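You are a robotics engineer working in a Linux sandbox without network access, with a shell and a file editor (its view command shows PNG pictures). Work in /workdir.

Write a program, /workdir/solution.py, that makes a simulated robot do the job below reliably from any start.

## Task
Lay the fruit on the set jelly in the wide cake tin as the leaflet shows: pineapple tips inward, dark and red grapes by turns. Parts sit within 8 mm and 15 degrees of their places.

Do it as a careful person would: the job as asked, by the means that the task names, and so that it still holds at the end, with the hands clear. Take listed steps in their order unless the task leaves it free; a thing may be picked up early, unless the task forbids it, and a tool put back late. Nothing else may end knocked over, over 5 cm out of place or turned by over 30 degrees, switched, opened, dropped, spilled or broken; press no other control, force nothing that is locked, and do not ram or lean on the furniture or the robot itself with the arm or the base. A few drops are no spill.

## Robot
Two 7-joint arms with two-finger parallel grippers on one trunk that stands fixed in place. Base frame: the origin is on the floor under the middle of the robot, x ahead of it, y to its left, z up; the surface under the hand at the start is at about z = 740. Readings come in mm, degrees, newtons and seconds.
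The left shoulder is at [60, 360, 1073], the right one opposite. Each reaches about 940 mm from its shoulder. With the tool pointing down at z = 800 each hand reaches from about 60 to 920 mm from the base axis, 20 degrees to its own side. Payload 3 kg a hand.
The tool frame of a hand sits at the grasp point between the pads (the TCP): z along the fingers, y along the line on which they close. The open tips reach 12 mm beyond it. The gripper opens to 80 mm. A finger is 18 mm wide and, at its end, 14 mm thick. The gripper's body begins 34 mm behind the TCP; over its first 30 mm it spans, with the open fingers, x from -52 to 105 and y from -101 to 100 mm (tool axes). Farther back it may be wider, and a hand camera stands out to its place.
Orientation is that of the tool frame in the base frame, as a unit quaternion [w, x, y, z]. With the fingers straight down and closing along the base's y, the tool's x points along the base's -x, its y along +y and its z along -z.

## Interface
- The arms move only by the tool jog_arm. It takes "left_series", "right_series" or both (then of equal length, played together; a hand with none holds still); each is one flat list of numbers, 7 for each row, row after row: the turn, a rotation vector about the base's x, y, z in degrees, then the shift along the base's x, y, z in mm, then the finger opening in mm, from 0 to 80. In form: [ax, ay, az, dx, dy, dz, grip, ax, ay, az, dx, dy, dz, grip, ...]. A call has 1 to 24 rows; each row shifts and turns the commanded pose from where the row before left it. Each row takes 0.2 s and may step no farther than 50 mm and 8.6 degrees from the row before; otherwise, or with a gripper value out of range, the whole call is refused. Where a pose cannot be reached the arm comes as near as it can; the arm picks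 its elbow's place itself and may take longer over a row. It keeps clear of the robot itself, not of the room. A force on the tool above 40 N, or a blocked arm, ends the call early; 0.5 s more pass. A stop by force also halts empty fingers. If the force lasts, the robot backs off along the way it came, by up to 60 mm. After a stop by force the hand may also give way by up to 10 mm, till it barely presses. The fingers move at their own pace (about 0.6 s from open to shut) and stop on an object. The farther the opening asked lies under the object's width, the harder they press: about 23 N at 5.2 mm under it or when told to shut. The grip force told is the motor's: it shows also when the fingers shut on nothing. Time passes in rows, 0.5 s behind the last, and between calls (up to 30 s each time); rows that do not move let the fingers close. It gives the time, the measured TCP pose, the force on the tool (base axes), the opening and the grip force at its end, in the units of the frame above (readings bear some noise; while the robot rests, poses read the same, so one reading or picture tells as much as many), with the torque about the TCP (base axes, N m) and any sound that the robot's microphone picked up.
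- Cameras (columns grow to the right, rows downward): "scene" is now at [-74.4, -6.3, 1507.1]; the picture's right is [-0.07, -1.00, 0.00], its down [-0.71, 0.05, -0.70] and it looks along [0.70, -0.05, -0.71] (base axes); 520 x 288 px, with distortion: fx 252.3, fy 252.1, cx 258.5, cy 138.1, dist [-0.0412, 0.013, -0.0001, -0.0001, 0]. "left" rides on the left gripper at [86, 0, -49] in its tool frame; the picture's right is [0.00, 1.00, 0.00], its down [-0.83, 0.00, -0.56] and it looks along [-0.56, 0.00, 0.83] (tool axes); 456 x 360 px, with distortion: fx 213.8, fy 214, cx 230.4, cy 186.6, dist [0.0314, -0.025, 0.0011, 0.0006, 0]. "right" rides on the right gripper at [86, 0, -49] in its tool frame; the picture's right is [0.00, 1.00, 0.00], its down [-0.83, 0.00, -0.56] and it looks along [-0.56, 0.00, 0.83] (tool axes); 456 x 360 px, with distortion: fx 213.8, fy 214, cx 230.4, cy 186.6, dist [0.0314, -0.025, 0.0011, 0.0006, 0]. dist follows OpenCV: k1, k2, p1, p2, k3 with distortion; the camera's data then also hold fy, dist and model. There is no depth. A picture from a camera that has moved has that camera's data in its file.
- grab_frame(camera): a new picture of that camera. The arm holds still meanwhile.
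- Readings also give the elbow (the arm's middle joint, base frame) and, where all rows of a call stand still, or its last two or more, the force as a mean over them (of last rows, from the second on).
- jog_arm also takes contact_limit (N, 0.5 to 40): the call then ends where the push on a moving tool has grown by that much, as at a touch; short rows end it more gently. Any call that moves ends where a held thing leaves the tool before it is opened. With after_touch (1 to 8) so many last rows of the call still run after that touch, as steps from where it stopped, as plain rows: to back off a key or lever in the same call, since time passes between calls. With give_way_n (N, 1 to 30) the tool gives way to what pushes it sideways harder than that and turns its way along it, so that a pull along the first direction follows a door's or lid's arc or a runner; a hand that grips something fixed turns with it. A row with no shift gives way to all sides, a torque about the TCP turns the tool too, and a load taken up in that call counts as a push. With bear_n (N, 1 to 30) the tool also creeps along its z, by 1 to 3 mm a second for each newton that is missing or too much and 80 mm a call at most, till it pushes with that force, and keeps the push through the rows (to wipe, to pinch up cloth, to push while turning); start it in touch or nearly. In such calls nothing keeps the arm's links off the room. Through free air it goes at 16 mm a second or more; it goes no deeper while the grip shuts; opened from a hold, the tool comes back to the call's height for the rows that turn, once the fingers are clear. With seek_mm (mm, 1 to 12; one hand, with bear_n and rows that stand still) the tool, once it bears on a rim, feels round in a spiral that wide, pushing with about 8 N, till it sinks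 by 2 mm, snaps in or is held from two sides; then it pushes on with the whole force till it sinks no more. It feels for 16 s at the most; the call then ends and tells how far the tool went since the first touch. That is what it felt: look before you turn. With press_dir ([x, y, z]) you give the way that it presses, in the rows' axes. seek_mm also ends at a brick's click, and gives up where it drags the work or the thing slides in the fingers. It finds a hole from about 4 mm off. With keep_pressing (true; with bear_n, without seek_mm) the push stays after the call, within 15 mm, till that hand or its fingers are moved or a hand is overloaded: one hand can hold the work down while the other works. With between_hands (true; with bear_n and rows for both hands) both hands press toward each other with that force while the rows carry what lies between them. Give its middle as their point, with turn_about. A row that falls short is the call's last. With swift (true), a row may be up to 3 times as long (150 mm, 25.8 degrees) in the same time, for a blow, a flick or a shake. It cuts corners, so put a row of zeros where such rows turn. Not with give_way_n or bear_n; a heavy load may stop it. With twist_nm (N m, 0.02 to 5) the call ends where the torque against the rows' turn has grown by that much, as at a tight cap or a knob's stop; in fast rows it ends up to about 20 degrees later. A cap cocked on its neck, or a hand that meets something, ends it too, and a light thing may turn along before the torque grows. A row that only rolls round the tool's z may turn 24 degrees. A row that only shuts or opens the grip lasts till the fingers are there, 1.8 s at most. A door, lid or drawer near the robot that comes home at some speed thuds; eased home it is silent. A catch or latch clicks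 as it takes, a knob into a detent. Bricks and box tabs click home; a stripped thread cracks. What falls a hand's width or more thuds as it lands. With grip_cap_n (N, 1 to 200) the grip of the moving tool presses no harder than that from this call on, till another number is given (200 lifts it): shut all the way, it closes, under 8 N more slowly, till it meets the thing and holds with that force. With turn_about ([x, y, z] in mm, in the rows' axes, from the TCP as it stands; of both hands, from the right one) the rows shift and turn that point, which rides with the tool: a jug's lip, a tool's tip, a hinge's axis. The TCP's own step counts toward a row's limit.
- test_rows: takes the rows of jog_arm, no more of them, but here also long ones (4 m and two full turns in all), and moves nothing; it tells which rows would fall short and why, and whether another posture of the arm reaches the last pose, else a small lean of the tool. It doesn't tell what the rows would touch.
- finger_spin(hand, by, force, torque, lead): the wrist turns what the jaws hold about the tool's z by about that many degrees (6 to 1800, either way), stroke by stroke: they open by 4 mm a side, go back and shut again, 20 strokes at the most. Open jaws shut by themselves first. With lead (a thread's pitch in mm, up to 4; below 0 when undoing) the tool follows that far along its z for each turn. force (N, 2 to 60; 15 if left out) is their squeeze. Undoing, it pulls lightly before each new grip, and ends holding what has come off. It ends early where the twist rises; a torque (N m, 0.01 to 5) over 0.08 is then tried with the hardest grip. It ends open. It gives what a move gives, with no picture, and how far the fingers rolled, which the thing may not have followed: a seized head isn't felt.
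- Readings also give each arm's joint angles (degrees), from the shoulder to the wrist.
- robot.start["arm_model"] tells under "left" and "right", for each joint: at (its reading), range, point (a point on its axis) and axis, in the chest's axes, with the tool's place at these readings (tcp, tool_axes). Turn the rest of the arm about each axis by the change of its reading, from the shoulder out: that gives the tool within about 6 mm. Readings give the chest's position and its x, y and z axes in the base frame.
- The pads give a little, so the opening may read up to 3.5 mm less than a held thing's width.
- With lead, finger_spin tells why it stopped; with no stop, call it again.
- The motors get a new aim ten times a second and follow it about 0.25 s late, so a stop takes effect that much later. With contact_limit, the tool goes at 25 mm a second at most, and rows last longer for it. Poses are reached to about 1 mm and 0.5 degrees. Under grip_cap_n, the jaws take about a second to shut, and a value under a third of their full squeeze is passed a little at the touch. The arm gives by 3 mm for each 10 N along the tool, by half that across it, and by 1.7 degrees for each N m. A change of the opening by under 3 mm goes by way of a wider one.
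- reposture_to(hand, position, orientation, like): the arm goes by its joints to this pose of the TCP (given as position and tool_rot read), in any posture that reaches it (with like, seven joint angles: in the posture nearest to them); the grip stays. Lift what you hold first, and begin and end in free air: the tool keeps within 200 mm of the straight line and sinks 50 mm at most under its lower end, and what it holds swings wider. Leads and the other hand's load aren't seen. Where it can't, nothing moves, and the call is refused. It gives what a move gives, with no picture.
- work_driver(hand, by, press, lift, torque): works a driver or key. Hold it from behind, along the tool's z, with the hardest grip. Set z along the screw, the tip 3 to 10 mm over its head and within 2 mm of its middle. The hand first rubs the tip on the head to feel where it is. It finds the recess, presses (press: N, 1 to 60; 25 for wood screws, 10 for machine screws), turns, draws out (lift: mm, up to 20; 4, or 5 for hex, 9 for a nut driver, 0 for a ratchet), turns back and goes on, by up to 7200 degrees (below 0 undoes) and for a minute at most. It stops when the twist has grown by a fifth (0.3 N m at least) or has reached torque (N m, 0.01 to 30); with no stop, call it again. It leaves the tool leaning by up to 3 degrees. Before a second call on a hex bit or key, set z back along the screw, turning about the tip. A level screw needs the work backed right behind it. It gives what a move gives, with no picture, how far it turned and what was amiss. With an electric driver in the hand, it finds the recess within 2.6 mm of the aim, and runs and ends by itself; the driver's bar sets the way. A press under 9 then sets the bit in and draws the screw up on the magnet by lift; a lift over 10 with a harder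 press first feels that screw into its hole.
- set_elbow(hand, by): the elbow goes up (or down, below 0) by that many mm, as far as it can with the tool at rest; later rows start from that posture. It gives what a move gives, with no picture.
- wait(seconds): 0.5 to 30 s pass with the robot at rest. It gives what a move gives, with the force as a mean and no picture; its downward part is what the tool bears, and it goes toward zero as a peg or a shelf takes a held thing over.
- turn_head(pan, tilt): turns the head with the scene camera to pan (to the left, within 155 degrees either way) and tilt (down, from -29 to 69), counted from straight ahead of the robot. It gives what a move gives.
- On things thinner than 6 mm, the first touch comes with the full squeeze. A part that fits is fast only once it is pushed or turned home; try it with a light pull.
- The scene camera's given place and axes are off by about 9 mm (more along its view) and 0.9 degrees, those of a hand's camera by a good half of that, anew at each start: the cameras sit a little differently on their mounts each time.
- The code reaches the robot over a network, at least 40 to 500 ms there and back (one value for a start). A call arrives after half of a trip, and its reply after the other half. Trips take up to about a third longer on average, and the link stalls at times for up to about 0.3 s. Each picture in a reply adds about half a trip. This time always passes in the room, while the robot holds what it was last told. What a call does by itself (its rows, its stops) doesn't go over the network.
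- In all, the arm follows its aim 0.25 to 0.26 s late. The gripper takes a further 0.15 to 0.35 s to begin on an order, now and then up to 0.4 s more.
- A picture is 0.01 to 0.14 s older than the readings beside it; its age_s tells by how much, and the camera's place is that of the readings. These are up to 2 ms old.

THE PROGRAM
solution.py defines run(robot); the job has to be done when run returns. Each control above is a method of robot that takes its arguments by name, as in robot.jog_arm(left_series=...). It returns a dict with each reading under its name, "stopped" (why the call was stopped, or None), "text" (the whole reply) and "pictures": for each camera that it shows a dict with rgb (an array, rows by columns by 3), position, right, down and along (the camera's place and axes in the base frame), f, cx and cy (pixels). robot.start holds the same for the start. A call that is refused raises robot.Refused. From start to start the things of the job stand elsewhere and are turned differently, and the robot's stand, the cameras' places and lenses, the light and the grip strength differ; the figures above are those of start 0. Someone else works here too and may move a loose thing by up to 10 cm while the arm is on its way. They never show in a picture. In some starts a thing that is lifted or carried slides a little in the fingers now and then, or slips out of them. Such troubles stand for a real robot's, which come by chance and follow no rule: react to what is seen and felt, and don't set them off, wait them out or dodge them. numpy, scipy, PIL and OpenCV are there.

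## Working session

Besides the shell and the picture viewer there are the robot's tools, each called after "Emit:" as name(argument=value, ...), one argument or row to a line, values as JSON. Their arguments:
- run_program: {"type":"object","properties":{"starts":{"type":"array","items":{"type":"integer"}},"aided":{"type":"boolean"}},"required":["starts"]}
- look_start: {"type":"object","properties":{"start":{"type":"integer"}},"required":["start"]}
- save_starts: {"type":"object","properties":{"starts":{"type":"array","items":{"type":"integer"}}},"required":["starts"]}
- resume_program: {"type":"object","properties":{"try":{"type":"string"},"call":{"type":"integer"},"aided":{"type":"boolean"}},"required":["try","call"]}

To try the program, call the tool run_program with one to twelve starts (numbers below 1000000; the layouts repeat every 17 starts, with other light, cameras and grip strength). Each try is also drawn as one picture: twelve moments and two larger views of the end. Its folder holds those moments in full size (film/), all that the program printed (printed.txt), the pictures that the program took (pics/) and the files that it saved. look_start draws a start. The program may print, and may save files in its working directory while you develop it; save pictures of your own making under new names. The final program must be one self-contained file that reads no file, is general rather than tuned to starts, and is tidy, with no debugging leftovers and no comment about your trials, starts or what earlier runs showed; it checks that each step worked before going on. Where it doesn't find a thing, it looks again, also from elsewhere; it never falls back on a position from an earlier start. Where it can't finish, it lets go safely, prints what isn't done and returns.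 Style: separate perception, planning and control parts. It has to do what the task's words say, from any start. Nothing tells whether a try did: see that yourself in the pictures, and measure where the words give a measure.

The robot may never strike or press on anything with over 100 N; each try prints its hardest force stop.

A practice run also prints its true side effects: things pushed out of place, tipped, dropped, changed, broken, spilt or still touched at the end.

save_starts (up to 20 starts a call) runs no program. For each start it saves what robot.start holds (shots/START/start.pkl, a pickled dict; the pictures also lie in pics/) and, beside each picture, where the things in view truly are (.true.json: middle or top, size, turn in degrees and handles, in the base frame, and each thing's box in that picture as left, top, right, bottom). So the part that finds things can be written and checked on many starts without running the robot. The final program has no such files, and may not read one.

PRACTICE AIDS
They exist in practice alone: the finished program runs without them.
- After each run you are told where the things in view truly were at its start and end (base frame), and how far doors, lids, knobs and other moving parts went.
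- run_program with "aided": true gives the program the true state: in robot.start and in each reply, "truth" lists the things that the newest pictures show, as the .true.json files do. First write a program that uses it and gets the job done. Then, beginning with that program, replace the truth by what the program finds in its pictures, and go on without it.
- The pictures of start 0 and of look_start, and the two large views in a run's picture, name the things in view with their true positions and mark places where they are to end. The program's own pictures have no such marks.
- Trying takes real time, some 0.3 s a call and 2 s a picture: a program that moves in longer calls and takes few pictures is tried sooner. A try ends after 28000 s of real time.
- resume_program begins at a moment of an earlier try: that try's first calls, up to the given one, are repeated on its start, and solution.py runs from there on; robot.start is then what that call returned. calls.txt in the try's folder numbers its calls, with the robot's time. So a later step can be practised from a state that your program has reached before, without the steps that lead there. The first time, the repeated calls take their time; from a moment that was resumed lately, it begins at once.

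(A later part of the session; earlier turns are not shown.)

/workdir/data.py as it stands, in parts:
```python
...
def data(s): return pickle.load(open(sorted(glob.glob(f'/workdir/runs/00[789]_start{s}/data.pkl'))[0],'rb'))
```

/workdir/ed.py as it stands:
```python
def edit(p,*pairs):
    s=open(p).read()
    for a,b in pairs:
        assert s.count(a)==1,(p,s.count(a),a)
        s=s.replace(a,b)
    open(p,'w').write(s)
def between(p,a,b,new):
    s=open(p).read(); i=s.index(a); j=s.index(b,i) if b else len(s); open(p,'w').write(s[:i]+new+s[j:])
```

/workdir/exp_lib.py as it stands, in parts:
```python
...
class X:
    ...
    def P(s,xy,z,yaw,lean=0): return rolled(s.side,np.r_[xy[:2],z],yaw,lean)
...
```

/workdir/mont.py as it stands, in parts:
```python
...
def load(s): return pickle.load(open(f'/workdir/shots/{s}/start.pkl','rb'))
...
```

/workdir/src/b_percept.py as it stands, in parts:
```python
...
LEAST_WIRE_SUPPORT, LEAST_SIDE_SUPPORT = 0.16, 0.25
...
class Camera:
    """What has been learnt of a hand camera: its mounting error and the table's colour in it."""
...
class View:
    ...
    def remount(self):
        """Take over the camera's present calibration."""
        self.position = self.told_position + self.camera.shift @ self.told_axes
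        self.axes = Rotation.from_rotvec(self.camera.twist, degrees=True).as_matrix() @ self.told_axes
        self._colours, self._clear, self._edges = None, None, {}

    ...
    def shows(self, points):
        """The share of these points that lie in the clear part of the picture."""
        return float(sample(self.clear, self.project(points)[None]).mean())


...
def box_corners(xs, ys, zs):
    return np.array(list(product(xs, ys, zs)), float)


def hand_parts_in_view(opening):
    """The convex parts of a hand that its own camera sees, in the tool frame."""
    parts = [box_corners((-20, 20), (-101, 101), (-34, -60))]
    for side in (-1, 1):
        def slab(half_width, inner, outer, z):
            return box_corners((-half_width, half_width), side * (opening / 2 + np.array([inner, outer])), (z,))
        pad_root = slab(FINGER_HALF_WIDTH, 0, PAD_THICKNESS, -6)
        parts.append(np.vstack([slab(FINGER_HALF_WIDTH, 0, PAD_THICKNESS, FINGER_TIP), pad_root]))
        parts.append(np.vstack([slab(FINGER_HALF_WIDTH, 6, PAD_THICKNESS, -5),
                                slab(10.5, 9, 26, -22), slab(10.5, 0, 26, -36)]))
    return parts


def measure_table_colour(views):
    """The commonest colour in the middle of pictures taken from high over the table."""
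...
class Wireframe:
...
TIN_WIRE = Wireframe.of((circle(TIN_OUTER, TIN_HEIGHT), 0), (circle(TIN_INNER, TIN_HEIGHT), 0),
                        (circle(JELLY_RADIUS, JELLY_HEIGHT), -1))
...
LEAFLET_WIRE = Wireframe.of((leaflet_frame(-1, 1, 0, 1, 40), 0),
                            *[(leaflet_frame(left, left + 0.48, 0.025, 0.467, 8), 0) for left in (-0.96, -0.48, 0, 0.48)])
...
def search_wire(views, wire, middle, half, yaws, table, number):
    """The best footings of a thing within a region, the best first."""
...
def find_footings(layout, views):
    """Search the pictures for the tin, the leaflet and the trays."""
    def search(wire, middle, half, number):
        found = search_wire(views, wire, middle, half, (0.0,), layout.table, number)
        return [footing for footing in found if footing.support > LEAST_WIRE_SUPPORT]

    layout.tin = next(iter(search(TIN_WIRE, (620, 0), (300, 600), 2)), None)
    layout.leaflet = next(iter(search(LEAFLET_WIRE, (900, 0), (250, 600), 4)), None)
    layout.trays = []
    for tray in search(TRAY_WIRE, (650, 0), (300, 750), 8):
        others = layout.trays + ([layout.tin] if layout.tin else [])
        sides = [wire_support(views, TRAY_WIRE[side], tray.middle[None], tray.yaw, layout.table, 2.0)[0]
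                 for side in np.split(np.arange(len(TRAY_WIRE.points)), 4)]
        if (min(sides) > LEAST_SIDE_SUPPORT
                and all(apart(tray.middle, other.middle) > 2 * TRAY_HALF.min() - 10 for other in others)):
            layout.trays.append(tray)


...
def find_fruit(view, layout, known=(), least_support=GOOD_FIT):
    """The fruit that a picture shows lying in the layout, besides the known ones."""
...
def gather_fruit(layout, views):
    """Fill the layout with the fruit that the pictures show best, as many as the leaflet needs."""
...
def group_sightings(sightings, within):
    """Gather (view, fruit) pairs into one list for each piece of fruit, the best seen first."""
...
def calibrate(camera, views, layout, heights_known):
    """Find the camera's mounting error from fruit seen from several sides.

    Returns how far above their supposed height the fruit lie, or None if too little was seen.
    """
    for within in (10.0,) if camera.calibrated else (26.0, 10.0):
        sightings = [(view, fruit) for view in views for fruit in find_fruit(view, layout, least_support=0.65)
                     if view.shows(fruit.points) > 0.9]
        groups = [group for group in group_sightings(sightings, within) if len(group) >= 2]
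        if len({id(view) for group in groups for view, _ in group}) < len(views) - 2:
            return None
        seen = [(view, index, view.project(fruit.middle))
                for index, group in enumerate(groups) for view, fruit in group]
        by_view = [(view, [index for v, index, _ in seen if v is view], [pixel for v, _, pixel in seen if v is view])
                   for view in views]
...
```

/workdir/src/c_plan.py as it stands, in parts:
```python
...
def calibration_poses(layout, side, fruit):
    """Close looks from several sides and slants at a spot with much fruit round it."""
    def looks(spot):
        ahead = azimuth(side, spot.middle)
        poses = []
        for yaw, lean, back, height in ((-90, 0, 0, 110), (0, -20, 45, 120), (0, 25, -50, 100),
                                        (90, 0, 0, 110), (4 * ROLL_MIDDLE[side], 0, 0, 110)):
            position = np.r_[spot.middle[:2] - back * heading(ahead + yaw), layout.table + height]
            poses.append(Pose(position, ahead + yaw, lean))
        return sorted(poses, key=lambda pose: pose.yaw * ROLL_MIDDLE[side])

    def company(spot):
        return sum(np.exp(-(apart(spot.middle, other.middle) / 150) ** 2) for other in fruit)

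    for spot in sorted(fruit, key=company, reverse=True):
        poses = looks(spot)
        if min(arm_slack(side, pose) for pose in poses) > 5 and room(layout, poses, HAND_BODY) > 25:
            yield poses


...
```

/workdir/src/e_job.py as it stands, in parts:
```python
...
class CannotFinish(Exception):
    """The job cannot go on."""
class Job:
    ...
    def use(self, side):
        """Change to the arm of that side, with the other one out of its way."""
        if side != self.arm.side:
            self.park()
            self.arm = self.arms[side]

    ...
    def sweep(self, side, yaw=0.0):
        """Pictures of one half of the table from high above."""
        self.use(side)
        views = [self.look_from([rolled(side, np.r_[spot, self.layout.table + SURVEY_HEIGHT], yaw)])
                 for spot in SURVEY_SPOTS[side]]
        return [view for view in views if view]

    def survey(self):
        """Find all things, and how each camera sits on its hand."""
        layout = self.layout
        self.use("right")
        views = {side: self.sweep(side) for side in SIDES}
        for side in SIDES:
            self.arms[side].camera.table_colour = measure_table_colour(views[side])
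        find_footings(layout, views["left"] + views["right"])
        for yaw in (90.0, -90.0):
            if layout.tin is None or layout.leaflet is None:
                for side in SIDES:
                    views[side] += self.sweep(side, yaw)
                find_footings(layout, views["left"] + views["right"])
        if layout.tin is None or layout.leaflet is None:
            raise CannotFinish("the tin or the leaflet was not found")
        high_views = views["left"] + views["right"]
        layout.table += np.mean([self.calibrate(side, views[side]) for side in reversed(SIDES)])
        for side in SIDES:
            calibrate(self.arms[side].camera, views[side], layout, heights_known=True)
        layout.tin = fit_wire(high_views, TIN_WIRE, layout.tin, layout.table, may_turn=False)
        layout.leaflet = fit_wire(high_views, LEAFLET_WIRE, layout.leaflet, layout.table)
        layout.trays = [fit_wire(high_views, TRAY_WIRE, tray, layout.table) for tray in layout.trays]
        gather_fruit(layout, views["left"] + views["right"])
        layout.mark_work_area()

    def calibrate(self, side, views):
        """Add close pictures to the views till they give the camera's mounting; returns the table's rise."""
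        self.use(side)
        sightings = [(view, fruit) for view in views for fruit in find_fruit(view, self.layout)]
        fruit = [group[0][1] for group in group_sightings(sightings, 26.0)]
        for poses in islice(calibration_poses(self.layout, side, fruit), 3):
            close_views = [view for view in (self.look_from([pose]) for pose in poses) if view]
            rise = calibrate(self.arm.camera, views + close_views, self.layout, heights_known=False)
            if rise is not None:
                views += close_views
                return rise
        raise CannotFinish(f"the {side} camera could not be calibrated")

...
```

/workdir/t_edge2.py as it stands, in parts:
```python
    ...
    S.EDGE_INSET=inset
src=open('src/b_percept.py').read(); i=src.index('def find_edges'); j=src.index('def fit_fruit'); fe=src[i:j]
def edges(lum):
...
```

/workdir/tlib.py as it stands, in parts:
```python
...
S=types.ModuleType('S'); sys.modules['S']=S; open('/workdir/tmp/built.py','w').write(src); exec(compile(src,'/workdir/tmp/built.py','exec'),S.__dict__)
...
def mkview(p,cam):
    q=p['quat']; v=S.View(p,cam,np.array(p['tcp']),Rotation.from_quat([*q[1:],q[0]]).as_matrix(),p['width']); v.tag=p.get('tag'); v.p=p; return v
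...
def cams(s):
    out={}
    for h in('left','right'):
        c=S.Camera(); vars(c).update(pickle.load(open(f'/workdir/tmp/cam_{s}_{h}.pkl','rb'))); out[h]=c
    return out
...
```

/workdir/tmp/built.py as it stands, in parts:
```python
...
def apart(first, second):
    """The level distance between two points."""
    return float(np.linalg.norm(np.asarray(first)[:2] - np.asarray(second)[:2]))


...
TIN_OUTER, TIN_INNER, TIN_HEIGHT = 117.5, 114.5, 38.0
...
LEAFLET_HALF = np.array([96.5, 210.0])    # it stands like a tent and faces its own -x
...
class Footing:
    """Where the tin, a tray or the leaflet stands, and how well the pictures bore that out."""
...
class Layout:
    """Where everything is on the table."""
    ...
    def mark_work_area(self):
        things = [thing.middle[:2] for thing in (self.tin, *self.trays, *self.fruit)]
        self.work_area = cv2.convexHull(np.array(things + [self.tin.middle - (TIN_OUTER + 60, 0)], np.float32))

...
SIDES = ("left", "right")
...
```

```bash
cd /workdir && cat src/z_debug.py; cat t_stress.py; cat t_survey.py; cat tlib.py; cat build.sh; ls keep runs | head -60
```

```text
# ---------------------------------------------------------------- debug harness
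import pickle as _pickle, time as _time, traceback as _traceback
_LOG = []
_TAPE = []
_NOW = [0.0]
def log(*a):
    _LOG.append(f"[{len(_TAPE):4d} {_NOW[0]:7.1f}] " + " ".join(str(x) for x in a))
def _f(x):
    if isinstance(x, Fruit): return f"{x.kind.name.split()[0]}{np.round(x.middle,1).tolist()} yaw {x.yaw:.0f} tilt {x.tilt:.0f} s{x.support:.2f}"
    if isinstance(x, Pose): return f"P{np.round(x.position,1).tolist()} y{x.yaw:.0f} l{x.lean:.0f} b{x.bank:.0f}"
    if isinstance(x, Grip): return f"Grip({x.side} {_f(x.fruit)} {_f(x.pose)} open {x.opening} stop {x.for_stopover})"
    if isinstance(x, Release): return f"Release({_f(x.place)} {_f(x.pose)} open {x.opening})"
    if isinstance(x, Place): return f"Place({np.round(x.foot,1).tolist()} {x.yaw:.0f}{' stopover' if x.is_stopover else ''})"
    if isinstance(x, Footing): return f"Footing({np.round(x.middle,1).tolist()} {x.yaw:.1f} s{x.support:.2f})"
    if isinstance(x, Arm): return x.side
    if isinstance(x, (View, Layout)): return type(x).__name__
    if isinstance(x, Kind): return x.name
    if isinstance(x, (list, tuple)): return "[" + ", ".join(_f(y) for y in x[:3]) + (f" ..{len(x)}" if len(x) > 3 else "") + "]"
    if isinstance(x, (float, np.floating)): return f"{x:.2f}"
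    if isinstance(x, np.ndarray): return str(np.round(x, 1).tolist())
    return str(x)[:80]
_LIMIT = 1100
def _slim(r):
    r = dict(r)
    if r.get("pictures"): r["pictures"] = {k: {a: b for a, b in p.items() if a != "rgb"} for k, p in r["pictures"].items()}
    return r
class _Taped:
    def __init__(self, robot):
        self._r = robot; self.start = robot.start; self.Refused = robot.Refused
    def __getattr__(self, name):
        def call(**kw):
            try:
                r = getattr(self._r, name)(**kw)
            except self._r.Refused as e:
                _TAPE.append((name, kw, str(e))); log("REFUSED", name, str(e)[:200]); raise
            _TAPE.append((name, kw, _slim(r)))
            if _NOW[0] > _LIMIT: raise TimeoutError("debug limit")
            _NOW[0] = r.get("time", _NOW[0])
            if name == "jog_arm":
                side = "left" if "left_series" in kw else "right"
                if _VERBOSE or r["stopped"]:
                    log("   jog", side, len(kw[side + "_series"]) // 7, np.round(r[side + "_position"], 1).tolist(), "w", r[side + "_gripper_width"], "F", r[side + "_force"], "STOP " + str(r["stopped"])[:110].replace("the force on the tool changed by as much as was asked", "touch").split("; the comm")[0] if r["stopped"] else "")
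            if name == "grab_frame" and r.get("truth") and _JOB:
                _compare(r["truth"])
            if name == "test_rows" and "fall short" in r["text"]:
                log("   test_rows:", r["text"][:200].replace("\n", " "))
            return r
        return call
_JOB = []
_SEEN = {}
def _compare(truth):
    for t in truth:
        key = (t["name"], tuple(t["centre"]), t["yaw"], t["tilt"])
        if key not in _SEEN:
            _SEEN[key] = 1
            if len(_TAPE) > 60: log("   TRUTH", *key)
_init = Job.__init__
def _init2(self, robot):
    _init(self, robot); _JOB.append(self)
Job.__init__ = _init2
_VERBOSE = True
def _trace(owner, name, args=True):
    fn = getattr(owner, name) if owner else globals()[name]
    def wrapped(*a, **k):
        if args: log(">", name, *[_f(x) for x in a[1 if owner else 0:]])
        try: r = fn(*a, **k)
        except (Interrupted, CannotFinish) as e:
            log("!", name, e); raise
        if r is not None: log("<", name, _f(r))
        return r
    if owner: setattr(owner, name, wrapped)
    else: globals()[name] = wrapped
for _n in "survey calibrate study find_tin inspect_tin search move_one approach take deliver set_down put_aside withdraw".split(): _trace(Job, _n)
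_trace(Job, "choose_move", False)
_trace(None, "measure_slide")
_confirm = confirm
def confirm(view, layout, fruit):
    before = _f(fruit); r = _confirm(view, layout, fruit)
    if len(_TAPE) > 75: log("   confirm", r, before, "->", _f(fruit))
    return r
_hm = has_moved
def has_moved(*a):
    r = _hm(*a)
    if r: log("   has_moved")
    return r
_review = review
def review(layout, views, centre, radius):
    t = _time.process_time(); _review(layout, views, centre, radius)
    log("REVIEW", len(views), _f(centre), "tin", _f(layout.tin), "cpu %.1f" % (_time.process_time() - t))
    for f in layout.fruit:
        if apart(f.middle, centre) < radius + 10: log("     ", _f(f))
_dl = Job.deliver
def _dl2(self, release, was_askew):
    piece = _dl(self, release, was_askew)
    log("LAID", _f(piece), "want", _f(release.place), "misfit %.2f" % release.place.misfit(piece)); return piece
Job.deliver = _dl2
_run = run
def run(robot):
    taped = _Taped(robot)
    t0 = _time.process_time()
    if "truth" in robot.start and type(robot).__name__ != "Replay":
        robot.turn_head(pan=150, tilt=-20); robot.grab_frame(camera="scene")
    try:
        _run(taped)
    except TimeoutError:
        print("debug limit")
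    except Exception:
        log(_traceback.format_exc()); print(_traceback.format_exc()[-900:])
    finally:
        L = _JOB[0].layout
        log("END table", _f(L.table), "tin", _f(L.tin), "pattern", _f(L.pattern_angle))
        for f in L.fruit: log("END", _f(f))
        print(f"calls {len(_TAPE)} time {_NOW[0]:.0f} cpu {_time.process_time() - t0:.0f}")
        if type(robot).__name__ != "Replay":
            open("log.txt", "w").write("\n".join(_LOG) + "\n")
            _pickle.dump((_slim(robot.start), _TAPE), open("tape.pkl", "wb"))
from tlib import *
import time
for s in map(int,sys.argv[1:]):
    rng=np.random.default_rng(s); t0=time.time(); D=data(s); true=cams(s); C={h:S.Camera() for h in true}
    V={h:[mkview(p,true[h]) for p in D['log'] if p['cam']==h and p['tag'] in('survey','calib')] for h in C}; E={}
    for h in C:
        sh=np.r_[rng.normal(0,5,2),rng.choice([-1,1])*rng.uniform(12,24)]; tw=rng.normal(0,.8,3); E[h]=sh
        for v in V[h]:
            v.told_axes=Rotation.from_rotvec(-tw,degrees=True).as_matrix()@v.axes; v.told_position=v.position-sh@v.told_axes; v.camera=C[h]; v.remount()
        C[h].table_colour=S.measure_table_colour(V[h][:4])
    L=S.Layout(); hi=V['left'][:4]+V['right'][:4]; T={t['name'][:4]:np.array(t['centre'][:2]) for t in D['truth']}
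    out=[]
    for name,wire,mid,half,n in (('wide',S.TIN_WIRE,(620,0),(300,600),2),('cake',S.LEAFLET_WIRE,(900,0),(250,600),4)):
        F=S.search_wire(hi,wire,mid,half,(0.,),740.,n); out.append([(round(f.support,2),round(S.apart(f.middle,T[name]))) for f in F[:3]])
    S.find_footings(L,hi)
    r=[S.calibrate(C[h],V[h],L,False) for h in C]
    print(s,*out,len(L.trays),[x and round(x,1) for x in r],[(C[h].shift-E[h]).round(1).tolist() for h in C],'t%.0f'%(time.time()-t0),flush=True)
from tlib import *
import time
from show import sheet
for s in map(int,sys.argv[1:]):
    t0=time.time(); D=data(s); C={h:S.Camera() for h in('left','right')}; T=[t for t in D['truth'] if t['name'][:4] in KN]
    V={h:[mkview(p,C[h]) for p in D['log'] if p['cam']==h and p['tag'] in('survey','calib')] for h in C}
    for h in C: C[h].table_colour=S.measure_table_colour(V[h][:4])
    L=S.Layout(); S.find_footings(L,V['left'][:4]+V['right'][:4])
    r=[S.calibrate(C[h],V[h],L,False) for h in C]
    L.table+=np.mean(r)
    r2=[S.calibrate(C[h],V[h],L,True) for h in C]
    A=V['left']+V['right']
    S.find_footings(L,A)
    S.gather_fruit(L,A)
    E=[];extra=[]
    for f in L.fruit:
        c=[t for t in T if KN[t['name'][:4]] is f.kind and S.apart(t['centre'],f.middle)<12]
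        if c: E.append([S.apart(c[0]['centre'],f.middle),abs(f.foot-c[0]['foot_top_z'][0]),0 if f.kind.is_round else abs(S.wrap(f.yaw-c[0]['yaw']))])
        else: extra.append((f.kind.name[:3],*f.middle[:2].round().astype(int).tolist(),round(f.support,2)))
    tin=[np.array(t['centre'][:2]) for t in D['truth'] if t['name'][:4]=='wide'][0]
    tv=[mkview(p,C['left']) for p in D['log'] if p['tag']=='tin']
    print(s,np.round(r,1),'table %.1f'%L.table,len(L.trays),[sum(f.kind is k for f in L.fruit) for k in S.KINDS],'maxerr',np.max(E,0).round(1),'tin',(L.tin.middle-tin).round(1),*[(S.follow_footing([v],S.TIN_WIRE,L.tin,L.table).middle-tin).round(1) for v in tv[:1]],extra,'t%.0f'%(time.time()-t0),flush=True)
    pickle.dump(dict(table=L.table,tin=vars(L.tin),leaflet=vars(L.leaflet),trays=[vars(t) for t in L.trays],fruit=[(S.KINDS.index(f.kind),f.middle,f.axes) for f in L.fruit]),open(f'tmp/lay{s}.pkl','wb'))
    for h in C: pickle.dump(vars(C[h]),open(f'tmp/cam_{s}_{h}.pkl','wb'))
    if len(sys.argv)==2: sheet([draw(v,[f for f in L.fruit if v.shows(f.points)>.5]) for v in V['left'][:4]+V['right'][:4]],4)
import importlib.util,sys,glob,types
import numpy as np
from data import data
src=''.join(open(f).read() for f in sorted(glob.glob('/workdir/src/[a-e]_*.py')))
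S=types.ModuleType('S'); sys.modules['S']=S; open('/workdir/tmp/built.py','w').write(src); exec(compile(src,'/workdir/tmp/built.py','exec'),S.__dict__)
from scipy.spatial.transform import Rotation
KN={'pine':S.PINEAPPLE,'kiwi':S.KIWI,'dark':S.DARK_GRAPE,'red ':S.RED_GRAPE,'hull':S.STRAWBERRY}
def mkview(p,cam):
    q=p['quat']; v=S.View(p,cam,np.array(p['tcp']),Rotation.from_quat([*q[1:],q[0]]).as_matrix(),p['width']); v.tag=p.get('tag'); v.p=p; return v
def draw(v,fruits,gamma=0.8):
    import cv2
    im=(255*(v.p['rgb']/255.)**gamma).astype(np.uint8)
    e=cv2.morphologyEx((v.clear>0).astype(np.uint8),cv2.MORPH_GRADIENT,np.ones((2,2)))>0; im[e]=(0,120,255)
    for f in fruits:
        _,px,_=S.silhouette(v,f); cv2.polylines(im,[(px*16).astype(np.int32)],True,(255,0,255),1,cv2.LINE_AA,4)
        cv2.putText(im,f'{f.kind.name[0]}{f.support:.2f}',tuple(int(x) for x in px.min(0)),0,.35,(255,255,255))
    return im
import pickle
def cams(s):
    out={}
    for h in('left','right'):
        c=S.Camera(); vars(c).update(pickle.load(open(f'/workdir/tmp/cam_{s}_{h}.pkl','rb'))); out[h]=c
    return out
def views(s,*tags):
    C=cams(s); return [mkview(p,C[p['cam']]) for p in data(s)['log'] if p['tag'] in tags]
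#!/bin/sh
cd /workdir; cat src/[a-e]_*.py > solution.py
if [ "$1" = debug ]; then cat src/z_debug.py >> solution.py; fi
python3 -m py_compile solution.py
keep:
018_start21
018_start25
020_start13
020_start17
020_start21
020_start24
src_before_rework

runs:
002_start1
003_start0
004_start0
005_start0
006_start1
007_start0
007_start5
008_start1
008_start2
008_start3
008_start4
008_start6
008_start7
008_start8
008_start9
009_start10
009_start11
009_start12
009_start13
009_start14
009_start15
009_start16
010_start0
011_start16
012_start16
013_start13
013_start16
013_start4
013_start7
014_start16
014_start4
015_start0
015_start13
015_start16
015_start4
015_start7
015_start8
016_start0
016_start16
016_start4
016_start8
017_start4
017_start8
018_start21
018_start25
019_start21
020_start13
020_start17
020_start21
020_start24
```

```bash
cd /workdir && cat data.py && python3 -c "
from data import data
import numpy as np
for s in range(17):
    D=data(s); 
    print(s,[(t['name'][:9],np.round(t['centre'][:2]).astype(int).tolist(),round(t['yaw'])) for t in D['truth'] if t['name'][:4] not in ('pine','kiwi','dark','red ','hull')])
"; cat start0/pics/000_scene.json | head -50
```

```text
import pickle,glob
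def data(s): return pickle.load(open(sorted(glob.glob(f'/workdir/runs/00[789]_start{s}/data.pkl'))[0],'rb'))
0 [('wide cake', [636, 98], -6), ('wide cake', [576, 110], -7)]
1 [('wide cake', [635, 150], -90), ('steel fru', [660, -115], -90), ('steel fru', [660, 415], -90), ('cake leaf', [921, 138], -89)]
2 [('wide cake', [652, 103], -87), ('steel fru', [660, 365], -90), ('cake leaf', [919, 111], -92), ('steel fru', [660, -165], -90)]
3 [('wide cake', [650, 310], -92), ('cake leaf', [927, 300], -89), ('steel fru', [660, 35], -90), ('steel fru', [660, 565], -90)]
4 [('wide cake', [640, 160], -94), ('steel fru', [660, -115], -90), ('steel fru', [660, 415], -90), ('cake leaf', [922, 170], -89)]
5 [('wide cake', [664, 205], -87)]
6 [('wide cake', [604, 57], -90), ('steel fru', [660, 315], -90), ('cake leaf', [915, 51], -90), ('steel fru', [660, -215], -90)]
7 [('wide cake', [641, 58], -92), ('steel fru', [660, 315], -90), ('cake leaf', [910, 50], -90), ('steel fru', [660, -215], -90)]
8 [('wide cake', [659, 84], -90), ('steel fru', [660, 365], -90), ('cake leaf', [919, 113], -89), ('steel fru', [660, -165], -90)]
9 [('wide cake', [625, 88], -90), ('steel fru', [660, -165], -90), ('steel fru', [660, 365], -90), ('cake leaf', [910, 100], -90)]
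10 [('wide cake', [647, 191], -92), ('steel fru', [660, 465], -90), ('cake leaf', [910, 200], -90), ('steel fru', [660, -65], -90)]
11 [('wide cake', [650, 101], 93), ('steel fru', [660, -165], -90), ('steel fru', [660, 365], -90), ('cake leaf', [925, 113], -89)]
12 [('wide cake', [655, 194], -93), ('cake leaf', [916, 217], -90), ('steel fru', [660, 465], -90), ('steel fru', [660, -65], -90)]
13 [('wide cake', [698, 196], -85), ('steel fru', [710, -65], -90), ('steel fru', [710, 465], -90), ('cake leaf', [977, 193], -90)]
14 [('wide cake', [600, 153], -89), ('steel fru', [660, 415], -90), ('steel fru', [660, -115], -90), ('cake leaf', [923, 114], -88)]
15 [('wide cake', [660, 210], -89), ('steel fru', [660, -65], -90), ('steel fru', [660, 465], -90), ('cake leaf', [922, 171], -92)]
16 [('wide cake', [628, 147], -90), ('steel fru', [660, 415], -90), ('cake leaf', [923, 173], -92), ('steel fru', [660, -115], -90)]
{"position": [-74.4, -6.3, 1507.1], "right": [-0.0693, -0.9976, 0.0], "down": [-0.713, 0.0495, -0.6994], "along": [0.6977, -0.0485, -0.7148], "f": 252.3, "cx": 258.5, "cy": 138.1, "fy": 252.1, "dist": [-0.0412, 0.013, -0.0001, -0.0001, 0], "model": "radial", "age_s": 0.071}
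```

View /workdir/start0/pics/000_scene.png

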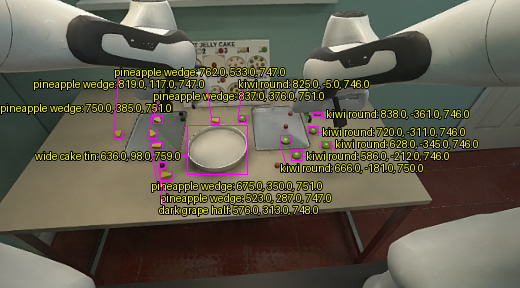

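```bash
cd /workdir && cat > t_stress2.py <<'EOF'
from tlib import *
import time
def stressed(s,seed=None):
    rng=np.random.default_rng(s if seed is None else seed); D=data(s); true=cams(s); C={h:S.Camera() for h in true}
    V={h:[mkview(p,true[h]) for p in D['log'] if p['cam']==h and p['tag'] in('survey','calib')] for h in C}; E={}
    for h in C:
        sh=np.r_[rng.normal(0,5,2),rng.choice([-1,1])*rng.uniform(12,24)]; tw=rng.normal(0,.8,3); E[h]=sh
        for v in V[h]:
            v.told_axes=Rotation.from_rotvec(-tw,degrees=True).as_matrix()@v.axes; v.told_position=v.position-sh@v.told_axes; v.camera=C[h]; v.remount()
        C[h].table_colour=S.measure_table_colour(V[h][:4])
    return D,C,V,E
if __name__=='__main__':
  for s in map(int,sys.argv[1:]):
    D,C,V,E=stressed(s); P=pickle.load(open(f'tmp/lay{s}.pkl','rb'))
    L=S.Layout(); L.tin=S.Footing(**P['tin']); L.leaflet=S.Footing(**P['leaflet']); L.trays=[S.Footing(**t) for t in P['trays']]
    for h in C:
        sg=[(v,f) for v in V[h] for f in S.find_fruit(v,L,least_support=.65) if v.shows(f.points)>.9]
        out=[]
        for w in (26,40):
            G=[g for g in S.group_sightings(sg,w) if len(g)>=2]
            out.append([sum(v is u for g in G for u,_ in g) for v in V[h]])
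        print(s,h,E[h].round(0),[sum(v is u for u,_ in sg) for v in V[h]],*out,S.calibrate(C[h],V[h],L,False),(C[h].shift-E[h]).round(1),flush=True)
EOF
export OMP_NUM_THREADS=1; (python3 t_stress2.py 1 2 3 4 5 6 7 8 > tmp/s1.txt 2>&1 & python3 t_stress2.py 9 10 11 12 13 14 15 16 > tmp/s2.txt 2>&1; wait); cat tmp/s1.txt tmp/s2.txt
```

```text
1 left [  2.   4. -23.] [8, 13, 6, 6, 3, 1, 2, 2, 2] [7, 8, 6, 6, 3, 1, 2, 2, 2] [8, 9, 6, 6, 3, 1, 2, 2, 2] -0.5781637634449908 [-0.1 -0.9 -0.1]
1 right [  3.   2. -12.] [8, 8, 6, 6, 3, 4, 1, 4, 1] [8, 8, 6, 6, 3, 4, 1, 4, 1] [8, 8, 6, 6, 3, 4, 1, 4, 1] 0.006745650970515271 [-0.1 -0.1  0.1]
2 left [  1.  -3. -13.] [7, 10, 6, 5, 4, 6, 2, 4, 5] [7, 7, 6, 5, 4, 5, 2, 4, 5] [7, 7, 6, 5, 4, 5, 2, 4, 5] -0.5265687445214553 [ 0.  -0.2 -0. ]
2 right [ 4.  1. 20.] [7, 8, 5, 6, 5, 6, 2, 5, 4] [7, 4, 5, 6, 5, 6, 2, 5, 3] [7, 5, 5, 6, 5, 6, 2, 5, 4] 0.27974077403428055 [ 0.   0.  -0.2]
3 left [ 10. -13. -19.] [9, 7, 7, 7, 1, 1, 2, 1, 1] [8, 4, 3, 7, 0, 1, 2, 0, 0] [8, 4, 3, 7, 1, 1, 2, 1, 1] None [-10.2  12.8  19. ]
3 right [-1. -4. 13.] [2, 7, 6, 4, 2, 4, 2, 3, 4] [2, 6, 5, 4, 2, 4, 2, 3, 4] [2, 6, 5, 4, 2, 4, 2, 3, 4] -0.14606736788107355 [-0.   0.  -0.4]
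4 left [-3. -1. 13.] [7, 10, 5, 4, 4, 2, 3, 3, 4] [7, 6, 4, 4, 4, 2, 3, 3, 4] [7, 6, 4, 4, 4, 2, 3, 3, 4] -0.5571482984406657 [ 0.  -0.2 -0. ]
4 right [ 1. -8. 19.] [7, 7, 6, 5, 2, 2, 2, 2, 1] [5, 6, 6, 5, 2, 2, 2, 2, 1] [6, 6, 6, 5, 2, 2, 2, 2, 1] -0.16479636563508393 [-0.1  0.  -0.1]
5 left [ -4.  -7. -15.] [8, 6, 8, 7, 3, 3, 2, 2, 2] [8, 3, 4, 6, 3, 3, 2, 2, 2] [8, 3, 4, 6, 3, 3, 2, 2, 2] -0.1544299681809207 [-0.1 -0.3  0.1]
5 right [-4.  4. 24.] [4, 5, 6, 5, 2, 3, 3, 1, 3] [4, 4, 6, 5, 2, 3, 3, 1, 1] [4, 4, 6, 5, 2, 3, 3, 1, 1] 0.24668707705211546 [-0.1 -0.1  0.1]
6 left [ 5.  9. 16.] [4, 7, 7, 6, 1, 2, 1, 2, 1] [4, 6, 7, 6, 1, 2, 1, 2, 1] [4, 6, 7, 6, 1, 2, 1, 2, 1] -0.7823275525679492 [ 0.2 -0.2  0.1]
6 right [  7.   3. -13.] [9, 9, 7, 5, 6, 4, 5, 6, 4] [9, 7, 4, 5, 6, 4, 5, 6, 4] [9, 7, 4, 5, 6, 4, 5, 6, 4] 0.2838914503890919 [-0.   0.  -0.3]
7 left [ 0.  1. 15.] [6, 8, 7, 6, 3, 3, 3, 1, 3] [6, 7, 7, 6, 3, 3, 3, 1, 3] [6, 7, 7, 6, 3, 3, 3, 1, 3] 0.34454552895681445 [ 0.2 -0.  -0.2]
7 right [ 7. -2. 18.] [7, 7, 6, 4, 4, 5, 2, 6, 3] [7, 5, 4, 4, 4, 5, 2, 5, 3] [7, 5, 4, 4, 4, 5, 2, 5, 3] 0.1361750765023544 [ 0.1 -0.2 -0. ]
8 left [ -9.  -7. -21.] [0, 0, 0, 0, 0, 0, 0, 0, 0] [0, 0, 0, 0, 0, 0, 0, 0, 0] [0, 0, 0, 0, 0, 0, 0, 0, 0] None [ 8.7  6.7 21.5]
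8 right [  4.   5. -18.] [8, 11, 5, 6, 4, 4, 4, 5, 5] [8, 8, 5, 6, 4, 4, 4, 5, 5] [8, 8, 5, 6, 4, 4, 4, 5, 5] -0.3554614134981193 [ 0.  -0.2 -0. ]
9 left [ -4.   1. -21.] [0, 0, 0, 0, 0, 0, 0, 0, 0] [0, 0, 0, 0, 0, 0, 0, 0, 0] [0, 0, 0, 0, 0, 0, 0, 0, 0] None [ 4.  -1.2 21.3]
9 right [ 1. -2. 17.] [5, 4, 6, 7, 3, 2, 2, 2, 1] [5, 4, 6, 6, 3, 2, 2, 2, 1] [5, 4, 6, 6, 3, 2, 2, 2, 1] 0.12047534985117636 [-0.1 -0.3  0. ]
10 left [-6. -4. 14.] [6, 6, 5, 6, 2, 2, 2, 2, 2] [6, 4, 3, 4, 2, 2, 2, 2, 2] [6, 4, 3, 4, 2, 2, 2, 2, 2] -1.0533507295564277 [-0.  -0.  -0.2]
10 right [ 4.  2. 23.] [4, 6, 6, 5, 1, 1, 2, 1, 1] [4, 6, 6, 5, 1, 1, 2, 1, 1] [4, 6, 6, 5, 1, 1, 2, 1, 1] -0.40576421639866567 [ 0.  -0.  -0.3]
11 left [ 0.  7. 12.] [7, 9, 6, 5, 3, 3, 1, 2, 3] [7, 8, 6, 5, 3, 3, 1, 2, 3] [7, 8, 6, 5, 3, 3, 1, 2, 3] -1.583126782152931 [ 0.1 -0.5  0.3]
11 right [-0.  4. 19.] [7, 7, 6, 6, 2, 4, 1, 2, 2] [7, 5, 5, 6, 2, 4, 1, 1, 0] [7, 5, 5, 6, 2, 4, 1, 2, 2] -0.2473459492616712 [-0.1  0.3 -0.4]
12 left [ -0.   5. -14.] [9, 10, 7, 6, 5, 7, 2, 3, 4] [9, 7, 5, 6, 4, 6, 2, 2, 3] [9, 9, 5, 6, 4, 6, 2, 2, 3] -0.4348884372052453 [ 0.1 -0.3  0.5]
12 right [ -7.  -1. -22.] [6, 7, 5, 5, 5, 2, 4, 3, 3] [6, 6, 5, 5, 5, 2, 4, 3, 3] [6, 6, 5, 5, 5, 2, 4, 3, 3] 0.3227870027797053 [ 0.   0.  -0.1]
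13 left [  9. -15. -15.] [6, 8, 8, 7, 5, 2, 3, 2, 4] [6, 6, 5, 6, 3, 2, 3, 1, 3] [6, 6, 5, 6, 5, 2, 3, 2, 4] -0.22223926703111374 [ 0.1 -0.3  0.3]
13 right [ 0. -3. 24.] [3, 6, 7, 6, 1, 1, 1, 1, 1] [3, 5, 7, 6, 1, 1, 1, 1, 1] [3, 5, 7, 6, 1, 1, 1, 1, 1] 0.7193775062530676 [-0.  -0.2  0. ]
14 left [  3.  -5. -22.] [5, 9, 6, 6, 5, 3, 2, 3, 3] [5, 6, 6, 6, 4, 3, 2, 3, 3] [5, 6, 6, 6, 5, 3, 2, 3, 3] -1.723217832696605 [-0.  -0.7  0.4]
14 right [ 3.  5. 19.] [7, 7, 6, 6, 4, 4, 4, 5, 6] [7, 7, 6, 6, 1, 4, 4, 3, 2] [7, 7, 6, 6, 4, 4, 4, 5, 5] None [-6.4 15.1  0.9]
15 left [ -7.  -5. -14.] [8, 9, 7, 6, 2, 2, 1, 3, 3] [8, 7, 6, 6, 2, 2, 1, 3, 2] [8, 7, 6, 6, 2, 2, 1, 3, 3] -0.0816250780547989 [-0.1  0.  -0.3]
15 right [ 5. -3. 22.] [5, 7, 6, 6, 2, 4, 2, 3, 2] [5, 5, 6, 6, 2, 4, 2, 3, 2] [5, 5, 6, 6, 2, 4, 2, 3, 2] -0.27058817639419885 [-0.  -0.1 -0.1]
16 left [-3.  3. 16.] [9, 9, 4, 6, 4, 3, 3, 4, 4] [9, 8, 4, 6, 4, 3, 3, 4, 4] [9, 8, 4, 6, 4, 3, 3, 4, 4] 0.016503366778351847 [-0.  -0.5  0.3]
16 right [ -2.  -7. -20.] [0, 0, 0, 0, 0, 0, 0, 0, 0] [0, 0, 0, 0, 0, 0, 0, 0, 0] [0, 0, 0, 0, 0, 0, 0, 0, 0] None [ 1.8  7.1 20.3]
```

```bash
cd /workdir && cat > /tmp/e.py <<'EOF'
from ed import *
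edit('src/b_percept.py',
("box_corners((-20, 20), (-101, 101), (-34, -60))","box_corners((-20, 20), (-101, 101), (-34, -42))"),
("""    for within in (10.0,) if camera.calibrated else (26.0, 10.0):
""","""    if not heights_known:
        camera.shift, camera.twist, camera.calibrated = np.zeros(3), np.zeros(3), False
    for within in (10.0,) if heights_known else (40.0, 18.0, 10.0):
        for view in views:
            view.remount()
"""),
("""    def search(wire, middle, half, number):
        found = search_wire(views, wire, middle, half, (0.0,), layout.table, number)
        return [footing for footing in found if footing.support > LEAST_WIRE_SUPPORT]

    layout.tin = next(iter(search(TIN_WIRE, (620, 0), (300, 600), 2)), None)
    layout.leaflet = next(iter(search(LEAFLET_WIRE, (900, 0), (250, 600), 4)), None)
    layout.trays = []
""","""    def search(wire, middle, half, number):
        found = search_wire(views, wire, middle, half, (0.0,), layout.table, number)
        return [footing for footing in found if footing.support > strictness * LEAST_WIRE_SUPPORT]

    strictness = 1.0 if all(view.camera.calibrated for view in views) else 0.5
    layout.tin = next(iter(search(TIN_WIRE, (620, 0), (300, 600), 2)), None)
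    if layout.tin is None:
        return
    behind_tin = layout.tin.middle + (TIN_OUTER + LEAFLET_HALF[0] + 110, 0)
    layout.leaflet = next(iter(search(LEAFLET_WIRE, behind_tin, (120, 160), 4)), None)
    layout.trays = []
"""),
("if (min(sides) > LEAST_SIDE_SUPPORT\n","if (min(sides) > strictness * LEAST_SIDE_SUPPORT\n"),
('"""Search the pictures for the tin, the leaflet and the trays."""','"""Search the pictures for the tin, the leaflet behind it and the trays; roughly, before calibration."""'),
)
between('src/e_job.py','    def survey(self):','    def calibrate(self, side, views):','''    def survey(self):
        """Find all things, and how each camera sits on its hand."""
        layout = self.layout
        self.use("right")
        high_views = {side: self.sweep(side) for side in SIDES}
        for side in SIDES:
            self.arms[side].camera.table_colour = measure_table_colour(high_views[side])
        self.find_footings(high_views)
        views = {side: list(high_views[side]) for side in SIDES}
        layout.table += np.mean([self.calibrate(side, views[side]) for side in reversed(SIDES)])
        for side in SIDES:
            calibrate(self.arms[side].camera, views[side], layout, heights_known=True)
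        self.find_footings(high_views)
        gather_fruit(layout, views["left"] + views["right"])
        layout.mark_work_area()

    def find_footings(self, high_views):
        """Find tin, leaflet and trays, with more pictures from other sides if need be."""
        for yaw in (90.0, -90.0, 180.0):
            find_footings(self.layout, high_views["left"] + high_views["right"])
            if self.layout.tin and self.layout.leaflet:
                return
            for side in SIDES:
                high_views[side] += self.sweep(side, yaw)
        raise CannotFinish("the tin or the leaflet was not found")

''')
EOF
cat ed.py; PYTHONPATH=. python3 /tmp/e.py && cat > t_stress.py <<'EOF'
from t_stress2 import *
for a in sys.argv[1:]:
    s,seed=map(int,a.split(':')); t0=time.time(); D,C,V,E=stressed(s,seed); P=pickle.load(open(f'tmp/lay{s}.pkl','rb'))
    L=S.Layout(); hi=V['left'][:4]+V['right'][:4]
    def rep(): return [(f and (round(f.support,2),round(S.apart(f.middle,P[n]['middle'])))) for f,n in((L.tin,'tin'),(L.leaflet,'leaflet'))]+[[round(min(S.apart(t.middle,u['middle']) for u in P['trays'])) for t in L.trays]]
    S.find_footings(L,hi); r0=rep()
    r=[S.calibrate(C[h],V[h],L,False) for h in C]
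    if None not in r:
        L.table+=np.mean(r); [S.calibrate(C[h],V[h],L,True) for h in C]; S.find_footings(L,hi); S.gather_fruit(L,V['left']+V['right'])
    print(a,*r0,'|',[x and round(x,1) for x in r],[round(np.abs(C[h].shift-E[h]).max(),1) for h in C],'|',*rep(),len(L.fruit),'t%.0f'%(time.time()-t0),flush=True)
EOF
export OMP_NUM_THREADS=1; (python3 t_stress.py 0:0 1:1 2:2 3:3 4:4 5:5 6:6 7:7 8:8 > tmp/s1.txt 2>&1 & python3 t_stress.py 9:9 10:10 11:11 12:12 13:13 14:14 15:15 16:16 > tmp/s2.txt 2>&1; wait); cat tmp/s1.txt tmp/s2.txt
```

```text
def edit(p,*pairs):
    s=open(p).read()
    for a,b in pairs:
        assert s.count(a)==1,(p,s.count(a),a)
        s=s.replace(a,b)
    open(p,'w').write(s)
def between(p,a,b,new):
    s=open(p).read(); i=s.index(a); j=s.index(b,i) if b else len(s); open(p,'w').write(s[:i]+new+s[j:])
0:0 (0.13, 11) (0.23, 14) [3, 1] | [0.2, 0.1] [np.float64(1.0), np.float64(0.2)] | (0.28, 1) (0.34, 0) [1, 0] 19 t24
1:1 (0.15, 8) (0.2, 13) [9, 14] | [-0.4, -0.0] [np.float64(0.6), np.float64(0.3)] | (0.27, 0) (0.33, 1) [1, 0] 19 t23
2:2 (0.17, 12) (0.18, 18) [16, 14] | [-0.7, 0.3] [np.float64(0.1), np.float64(0.1)] | (0.3, 0) (0.33, 0) [0, 2] 19 t26
3:3 (0.15, 20) (0.2, 17) [2, 25] | [-1.6, -0.2] [np.float64(0.4), np.float64(0.2)] | (0.26, 0) (0.34, 1) [0, 6] 19 t22
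4:4 (0.16, 9) (0.15, 109) [6, 11] | [-0.6, -0.2] [np.float64(0.3), np.float64(0.1)] | (0.27, 1) (0.34, 0) [1, 0] 19 t25
5:5 (0.15, 14) (0.22, 18) [9, 7] | [-0.2, 0.2] [np.float64(0.3), np.float64(0.3)] | (0.28, 0) (0.33, 0) [1, 1] 19 t23
6:6 (0.16, 17) (0.19, 17) [11, 11] | [-0.5, 0.3] [np.float64(0.4), np.float64(0.1)] | (0.26, 0) (0.33, 0) [2, 1] 19 t25
7:7 (0.17, 7) (0.15, 3) [5, 4] | [0.4, 0.1] [np.float64(0.1), np.float64(0.1)] | (0.28, 0) (0.33, 1) [1, 2] 19 t30
8:8 (0.12, 14) (0.14, 29) [25, 9] | [-0.9, -0.3] [np.float64(0.2), np.float64(0.2)] | (0.28, 0) (0.32, 0) [0, 5] 19 t31
9:9 (0.15, 15) (0.14, 10) [11, 14] | [1.0, 0.1] [np.float64(0.2), np.float64(0.1)] | (0.27, 0) (0.34, 0) [1, 3] 19 t26
10:10 (0.19, 2) (0.18, 7) [7, 10] | [-1.2, -0.4] [np.float64(0.3), np.float64(0.3)] | (0.28, 0) (0.35, 0) [1, 1] 19 t24
11:11 (0.16, 15) (0.2, 16) [12, 17] | [-1.5, -0.2] [np.float64(0.1), np.float64(0.1)] | (0.28, 1) (0.32, 0) [1, 6] 19 t24
12:12 (0.16, 14) (0.16, 28) [10, 16] | [-0.5, 0.4] [np.float64(0.2), np.float64(0.2)] | (0.29, 0) (0.34, 0) [0, 1] 19 t23
13:13 (0.14, 4) (0.19, 10) [11, 5] | [-0.3, 0.8] [np.float64(0.2), np.float64(0.4)] | (0.26, 0) (0.35, 0) [1, 2] 19 t24
14:14 (0.15, 23) (0.18, 19) [26, 4] | [-1.8, -0.0] [np.float64(0.1), np.float64(0.1)] | (0.25, 0) (0.34, 0) [1, 1] 19 t24
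15:15 (0.18, 8) (0.18, 19) [11, 9] | [-0.1, -0.3] [np.float64(0.4), np.float64(0.1)] | (0.29, 0) (0.35, 0) [0, 1] 19 t23
16:16 (0.16, 18) (0.23, 24) [19, 5] | [-0.5, 0.2] [np.float64(0.5), np.float64(0.3)] | (0.27, 0) (0.33, 1) [1, 1] 19 t28
```

```bash
cd /workdir && cat > t_tray.py <<'EOF'
from tlib import *
for s in map(int,sys.argv[1:]):
    D=data(s); hi=views(s,'survey'); al=views(s,'survey','calib'); T=[t for t in D['truth'] if t['name'][:4]=='stee']
    if not T: continue
    out=[]
    for vs in (hi,al):
        L=S.Layout(); S.find_footings(L,vs)
        out.append([(min(((t.middle-u['centre'][:2]).round(1).tolist() for u in T),key=np.linalg.norm),round(t.yaw,1)) for t in L.trays])
    print(s,*out,flush=True)
EOF
export OMP_NUM_THREADS=1; (python3 t_tray.py 1 2 3 4 6 7 8 > tmp/s1.txt 2>&1 & python3 t_tray.py 9 10 11 12 13 14 15 16 > tmp/s2.txt 2>&1; wait); cat tmp/s1.txt tmp/s2.txt
```

```text
1 [([0.3, 0.7], 0.1), ([0.6, 0.0], 0.0)] [([0.9, 0.3], 0.0), ([0.3, 0.0], -0.2)]
2 [([-0.6, -0.7], 0.0), ([-1.0, 0.0], 0.1)] [([0.7, -0.3], -0.1), ([-0.3, -1.3], -0.3)]
3 [([-1.3, 1.0], 0.2), ([-6.3, 1.3], 0.1)] [([-1.0, 0.7], 0.3), ([-0.4, -2.7], 0.3)]
4 [([-0.4, 1.7], 0.0), ([-0.7, 1.3], -0.4)] [([-0.6, 1.6], -0.1), ([-0.7, 1.3], -0.3)]
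6 [([-1.3, 2.4], -0.4), ([-0.7, 1.6], 0.0)] [([0.0, 1.0], 0.0), ([-0.3, 1.7], 0.0)]
7 [([-1.3, 0.7], 0.0), ([-1.7, 2.0], 0.1)] [([-1.0, 1.0], -0.1), ([-0.3, 1.3], 0.0)]
8 [([-1.3, 0.4], 0.1), ([-1.7, -5.7], 0.0)] [([-0.4, 0.0], 0.3), ([-1.0, 0.0], -0.1)]
9 [([-0.3, 0.3], 0.2), ([0.0, -3.3], 1.1)] [([0.6, 0.3], 0.4), ([0.7, 0.0], -0.1)]
10 [([-1.3, -1.3], 0.0), ([-1.0, 1.0], -0.1)] [([-1.0, 0.3], -0.1), ([-0.4, -2.0], 0.3)]
11 [([-1.0, 0.3], 0.0), ([-1.0, 0.7], -0.4)] [([-0.3, 0.3], 0.1), ([-1.0, -0.3], -0.3)]
12 [([-0.7, -0.6], 0.1), ([-2.0, -1.0], 1.0)] [([-0.7, 0.0], 0.1), ([-1.3, 1.0], 0.0)]
13 [([1.0, -0.3], 0.2), ([0.0, -3.0], 0.0)] [([0.7, -0.4], 0.2), ([0.3, 0.3], -0.1)]
14 [([0.3, 0.7], -0.1), ([1.0, 0.0], 0.4)] [([-0.3, 0.3], -0.2), ([1.6, 0.3], 0.2)]
15 [([-2.3, -0.7], 0.1), ([-1.6, 1.0], 0.0)] [([-2.0, -0.7], 0.2), ([-1.6, 0.3], 0.0)]
16 [([0.7, 0.7], -0.1), ([0.3, 1.3], -0.1)] [([1.3, 1.0], 0.0), ([0.7, 1.6], 0.0)]
```

```bash
cd /workdir && cat > /tmp/e.py <<'EOF'
from ed import *
between('src/e_job.py','    def survey(self):','    def calibrate(self, side, views):','''    def survey(self):
        """Find all things, and how each camera sits on its hand."""
        layout = self.layout
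        self.use("right")
        views = {side: self.sweep(side) for side in SIDES}
        for side in SIDES:
            self.arms[side].camera.table_colour = measure_table_colour(views[side])
        self.find_footings(views)
        layout.table += np.mean([self.calibrate(side, views[side]) for side in reversed(SIDES)])
        for side in SIDES:
            calibrate(self.arms[side].camera, views[side], layout, heights_known=True)
        self.find_footings(views)
        gather_fruit(layout, views["left"] + views["right"])
        layout.mark_work_area()

    def find_footings(self, views):
        """Find tin, leaflet and trays, adding pictures from other sides if need be."""
        for further_yaw in (90.0, -90.0, None):
            find_footings(self.layout, views["left"] + views["right"])
            if self.layout.tin and self.layout.leaflet:
                return
            for side in SIDES if further_yaw else ():
                views[side] += self.sweep(side, further_yaw)
        raise CannotFinish("the tin or the leaflet was not found")

''')
edit('src/c_plan.py',
('''    """Close looks from several sides and slants at a spot with much fruit round it."""''',
'''    """Close looks from several sides and slants at a spot with much fruit round it, far from the leaflet."""'''),
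('''    def company(spot):
        return sum(np.exp(-(apart(spot.middle, other.middle) / 150) ** 2) for other in fruit)

    for spot in sorted(fruit, key=company, reverse=True):''','''    def merit(spot):
        company = sum(np.exp(-(apart(spot.middle, other.middle) / 150) ** 2) for other in fruit)
        return spot.middle[0] < layout.tin.middle[0] + 80, company

    for spot in sorted(fruit, key=merit, reverse=True):'''))
EOF
PYTHONPATH=. python3 /tmp/e.py && sed -i 's/^_LIMIT = .*/_LIMIT = 1700/' src/z_debug.py && ./build.sh debug
```

```text
(no output)
```

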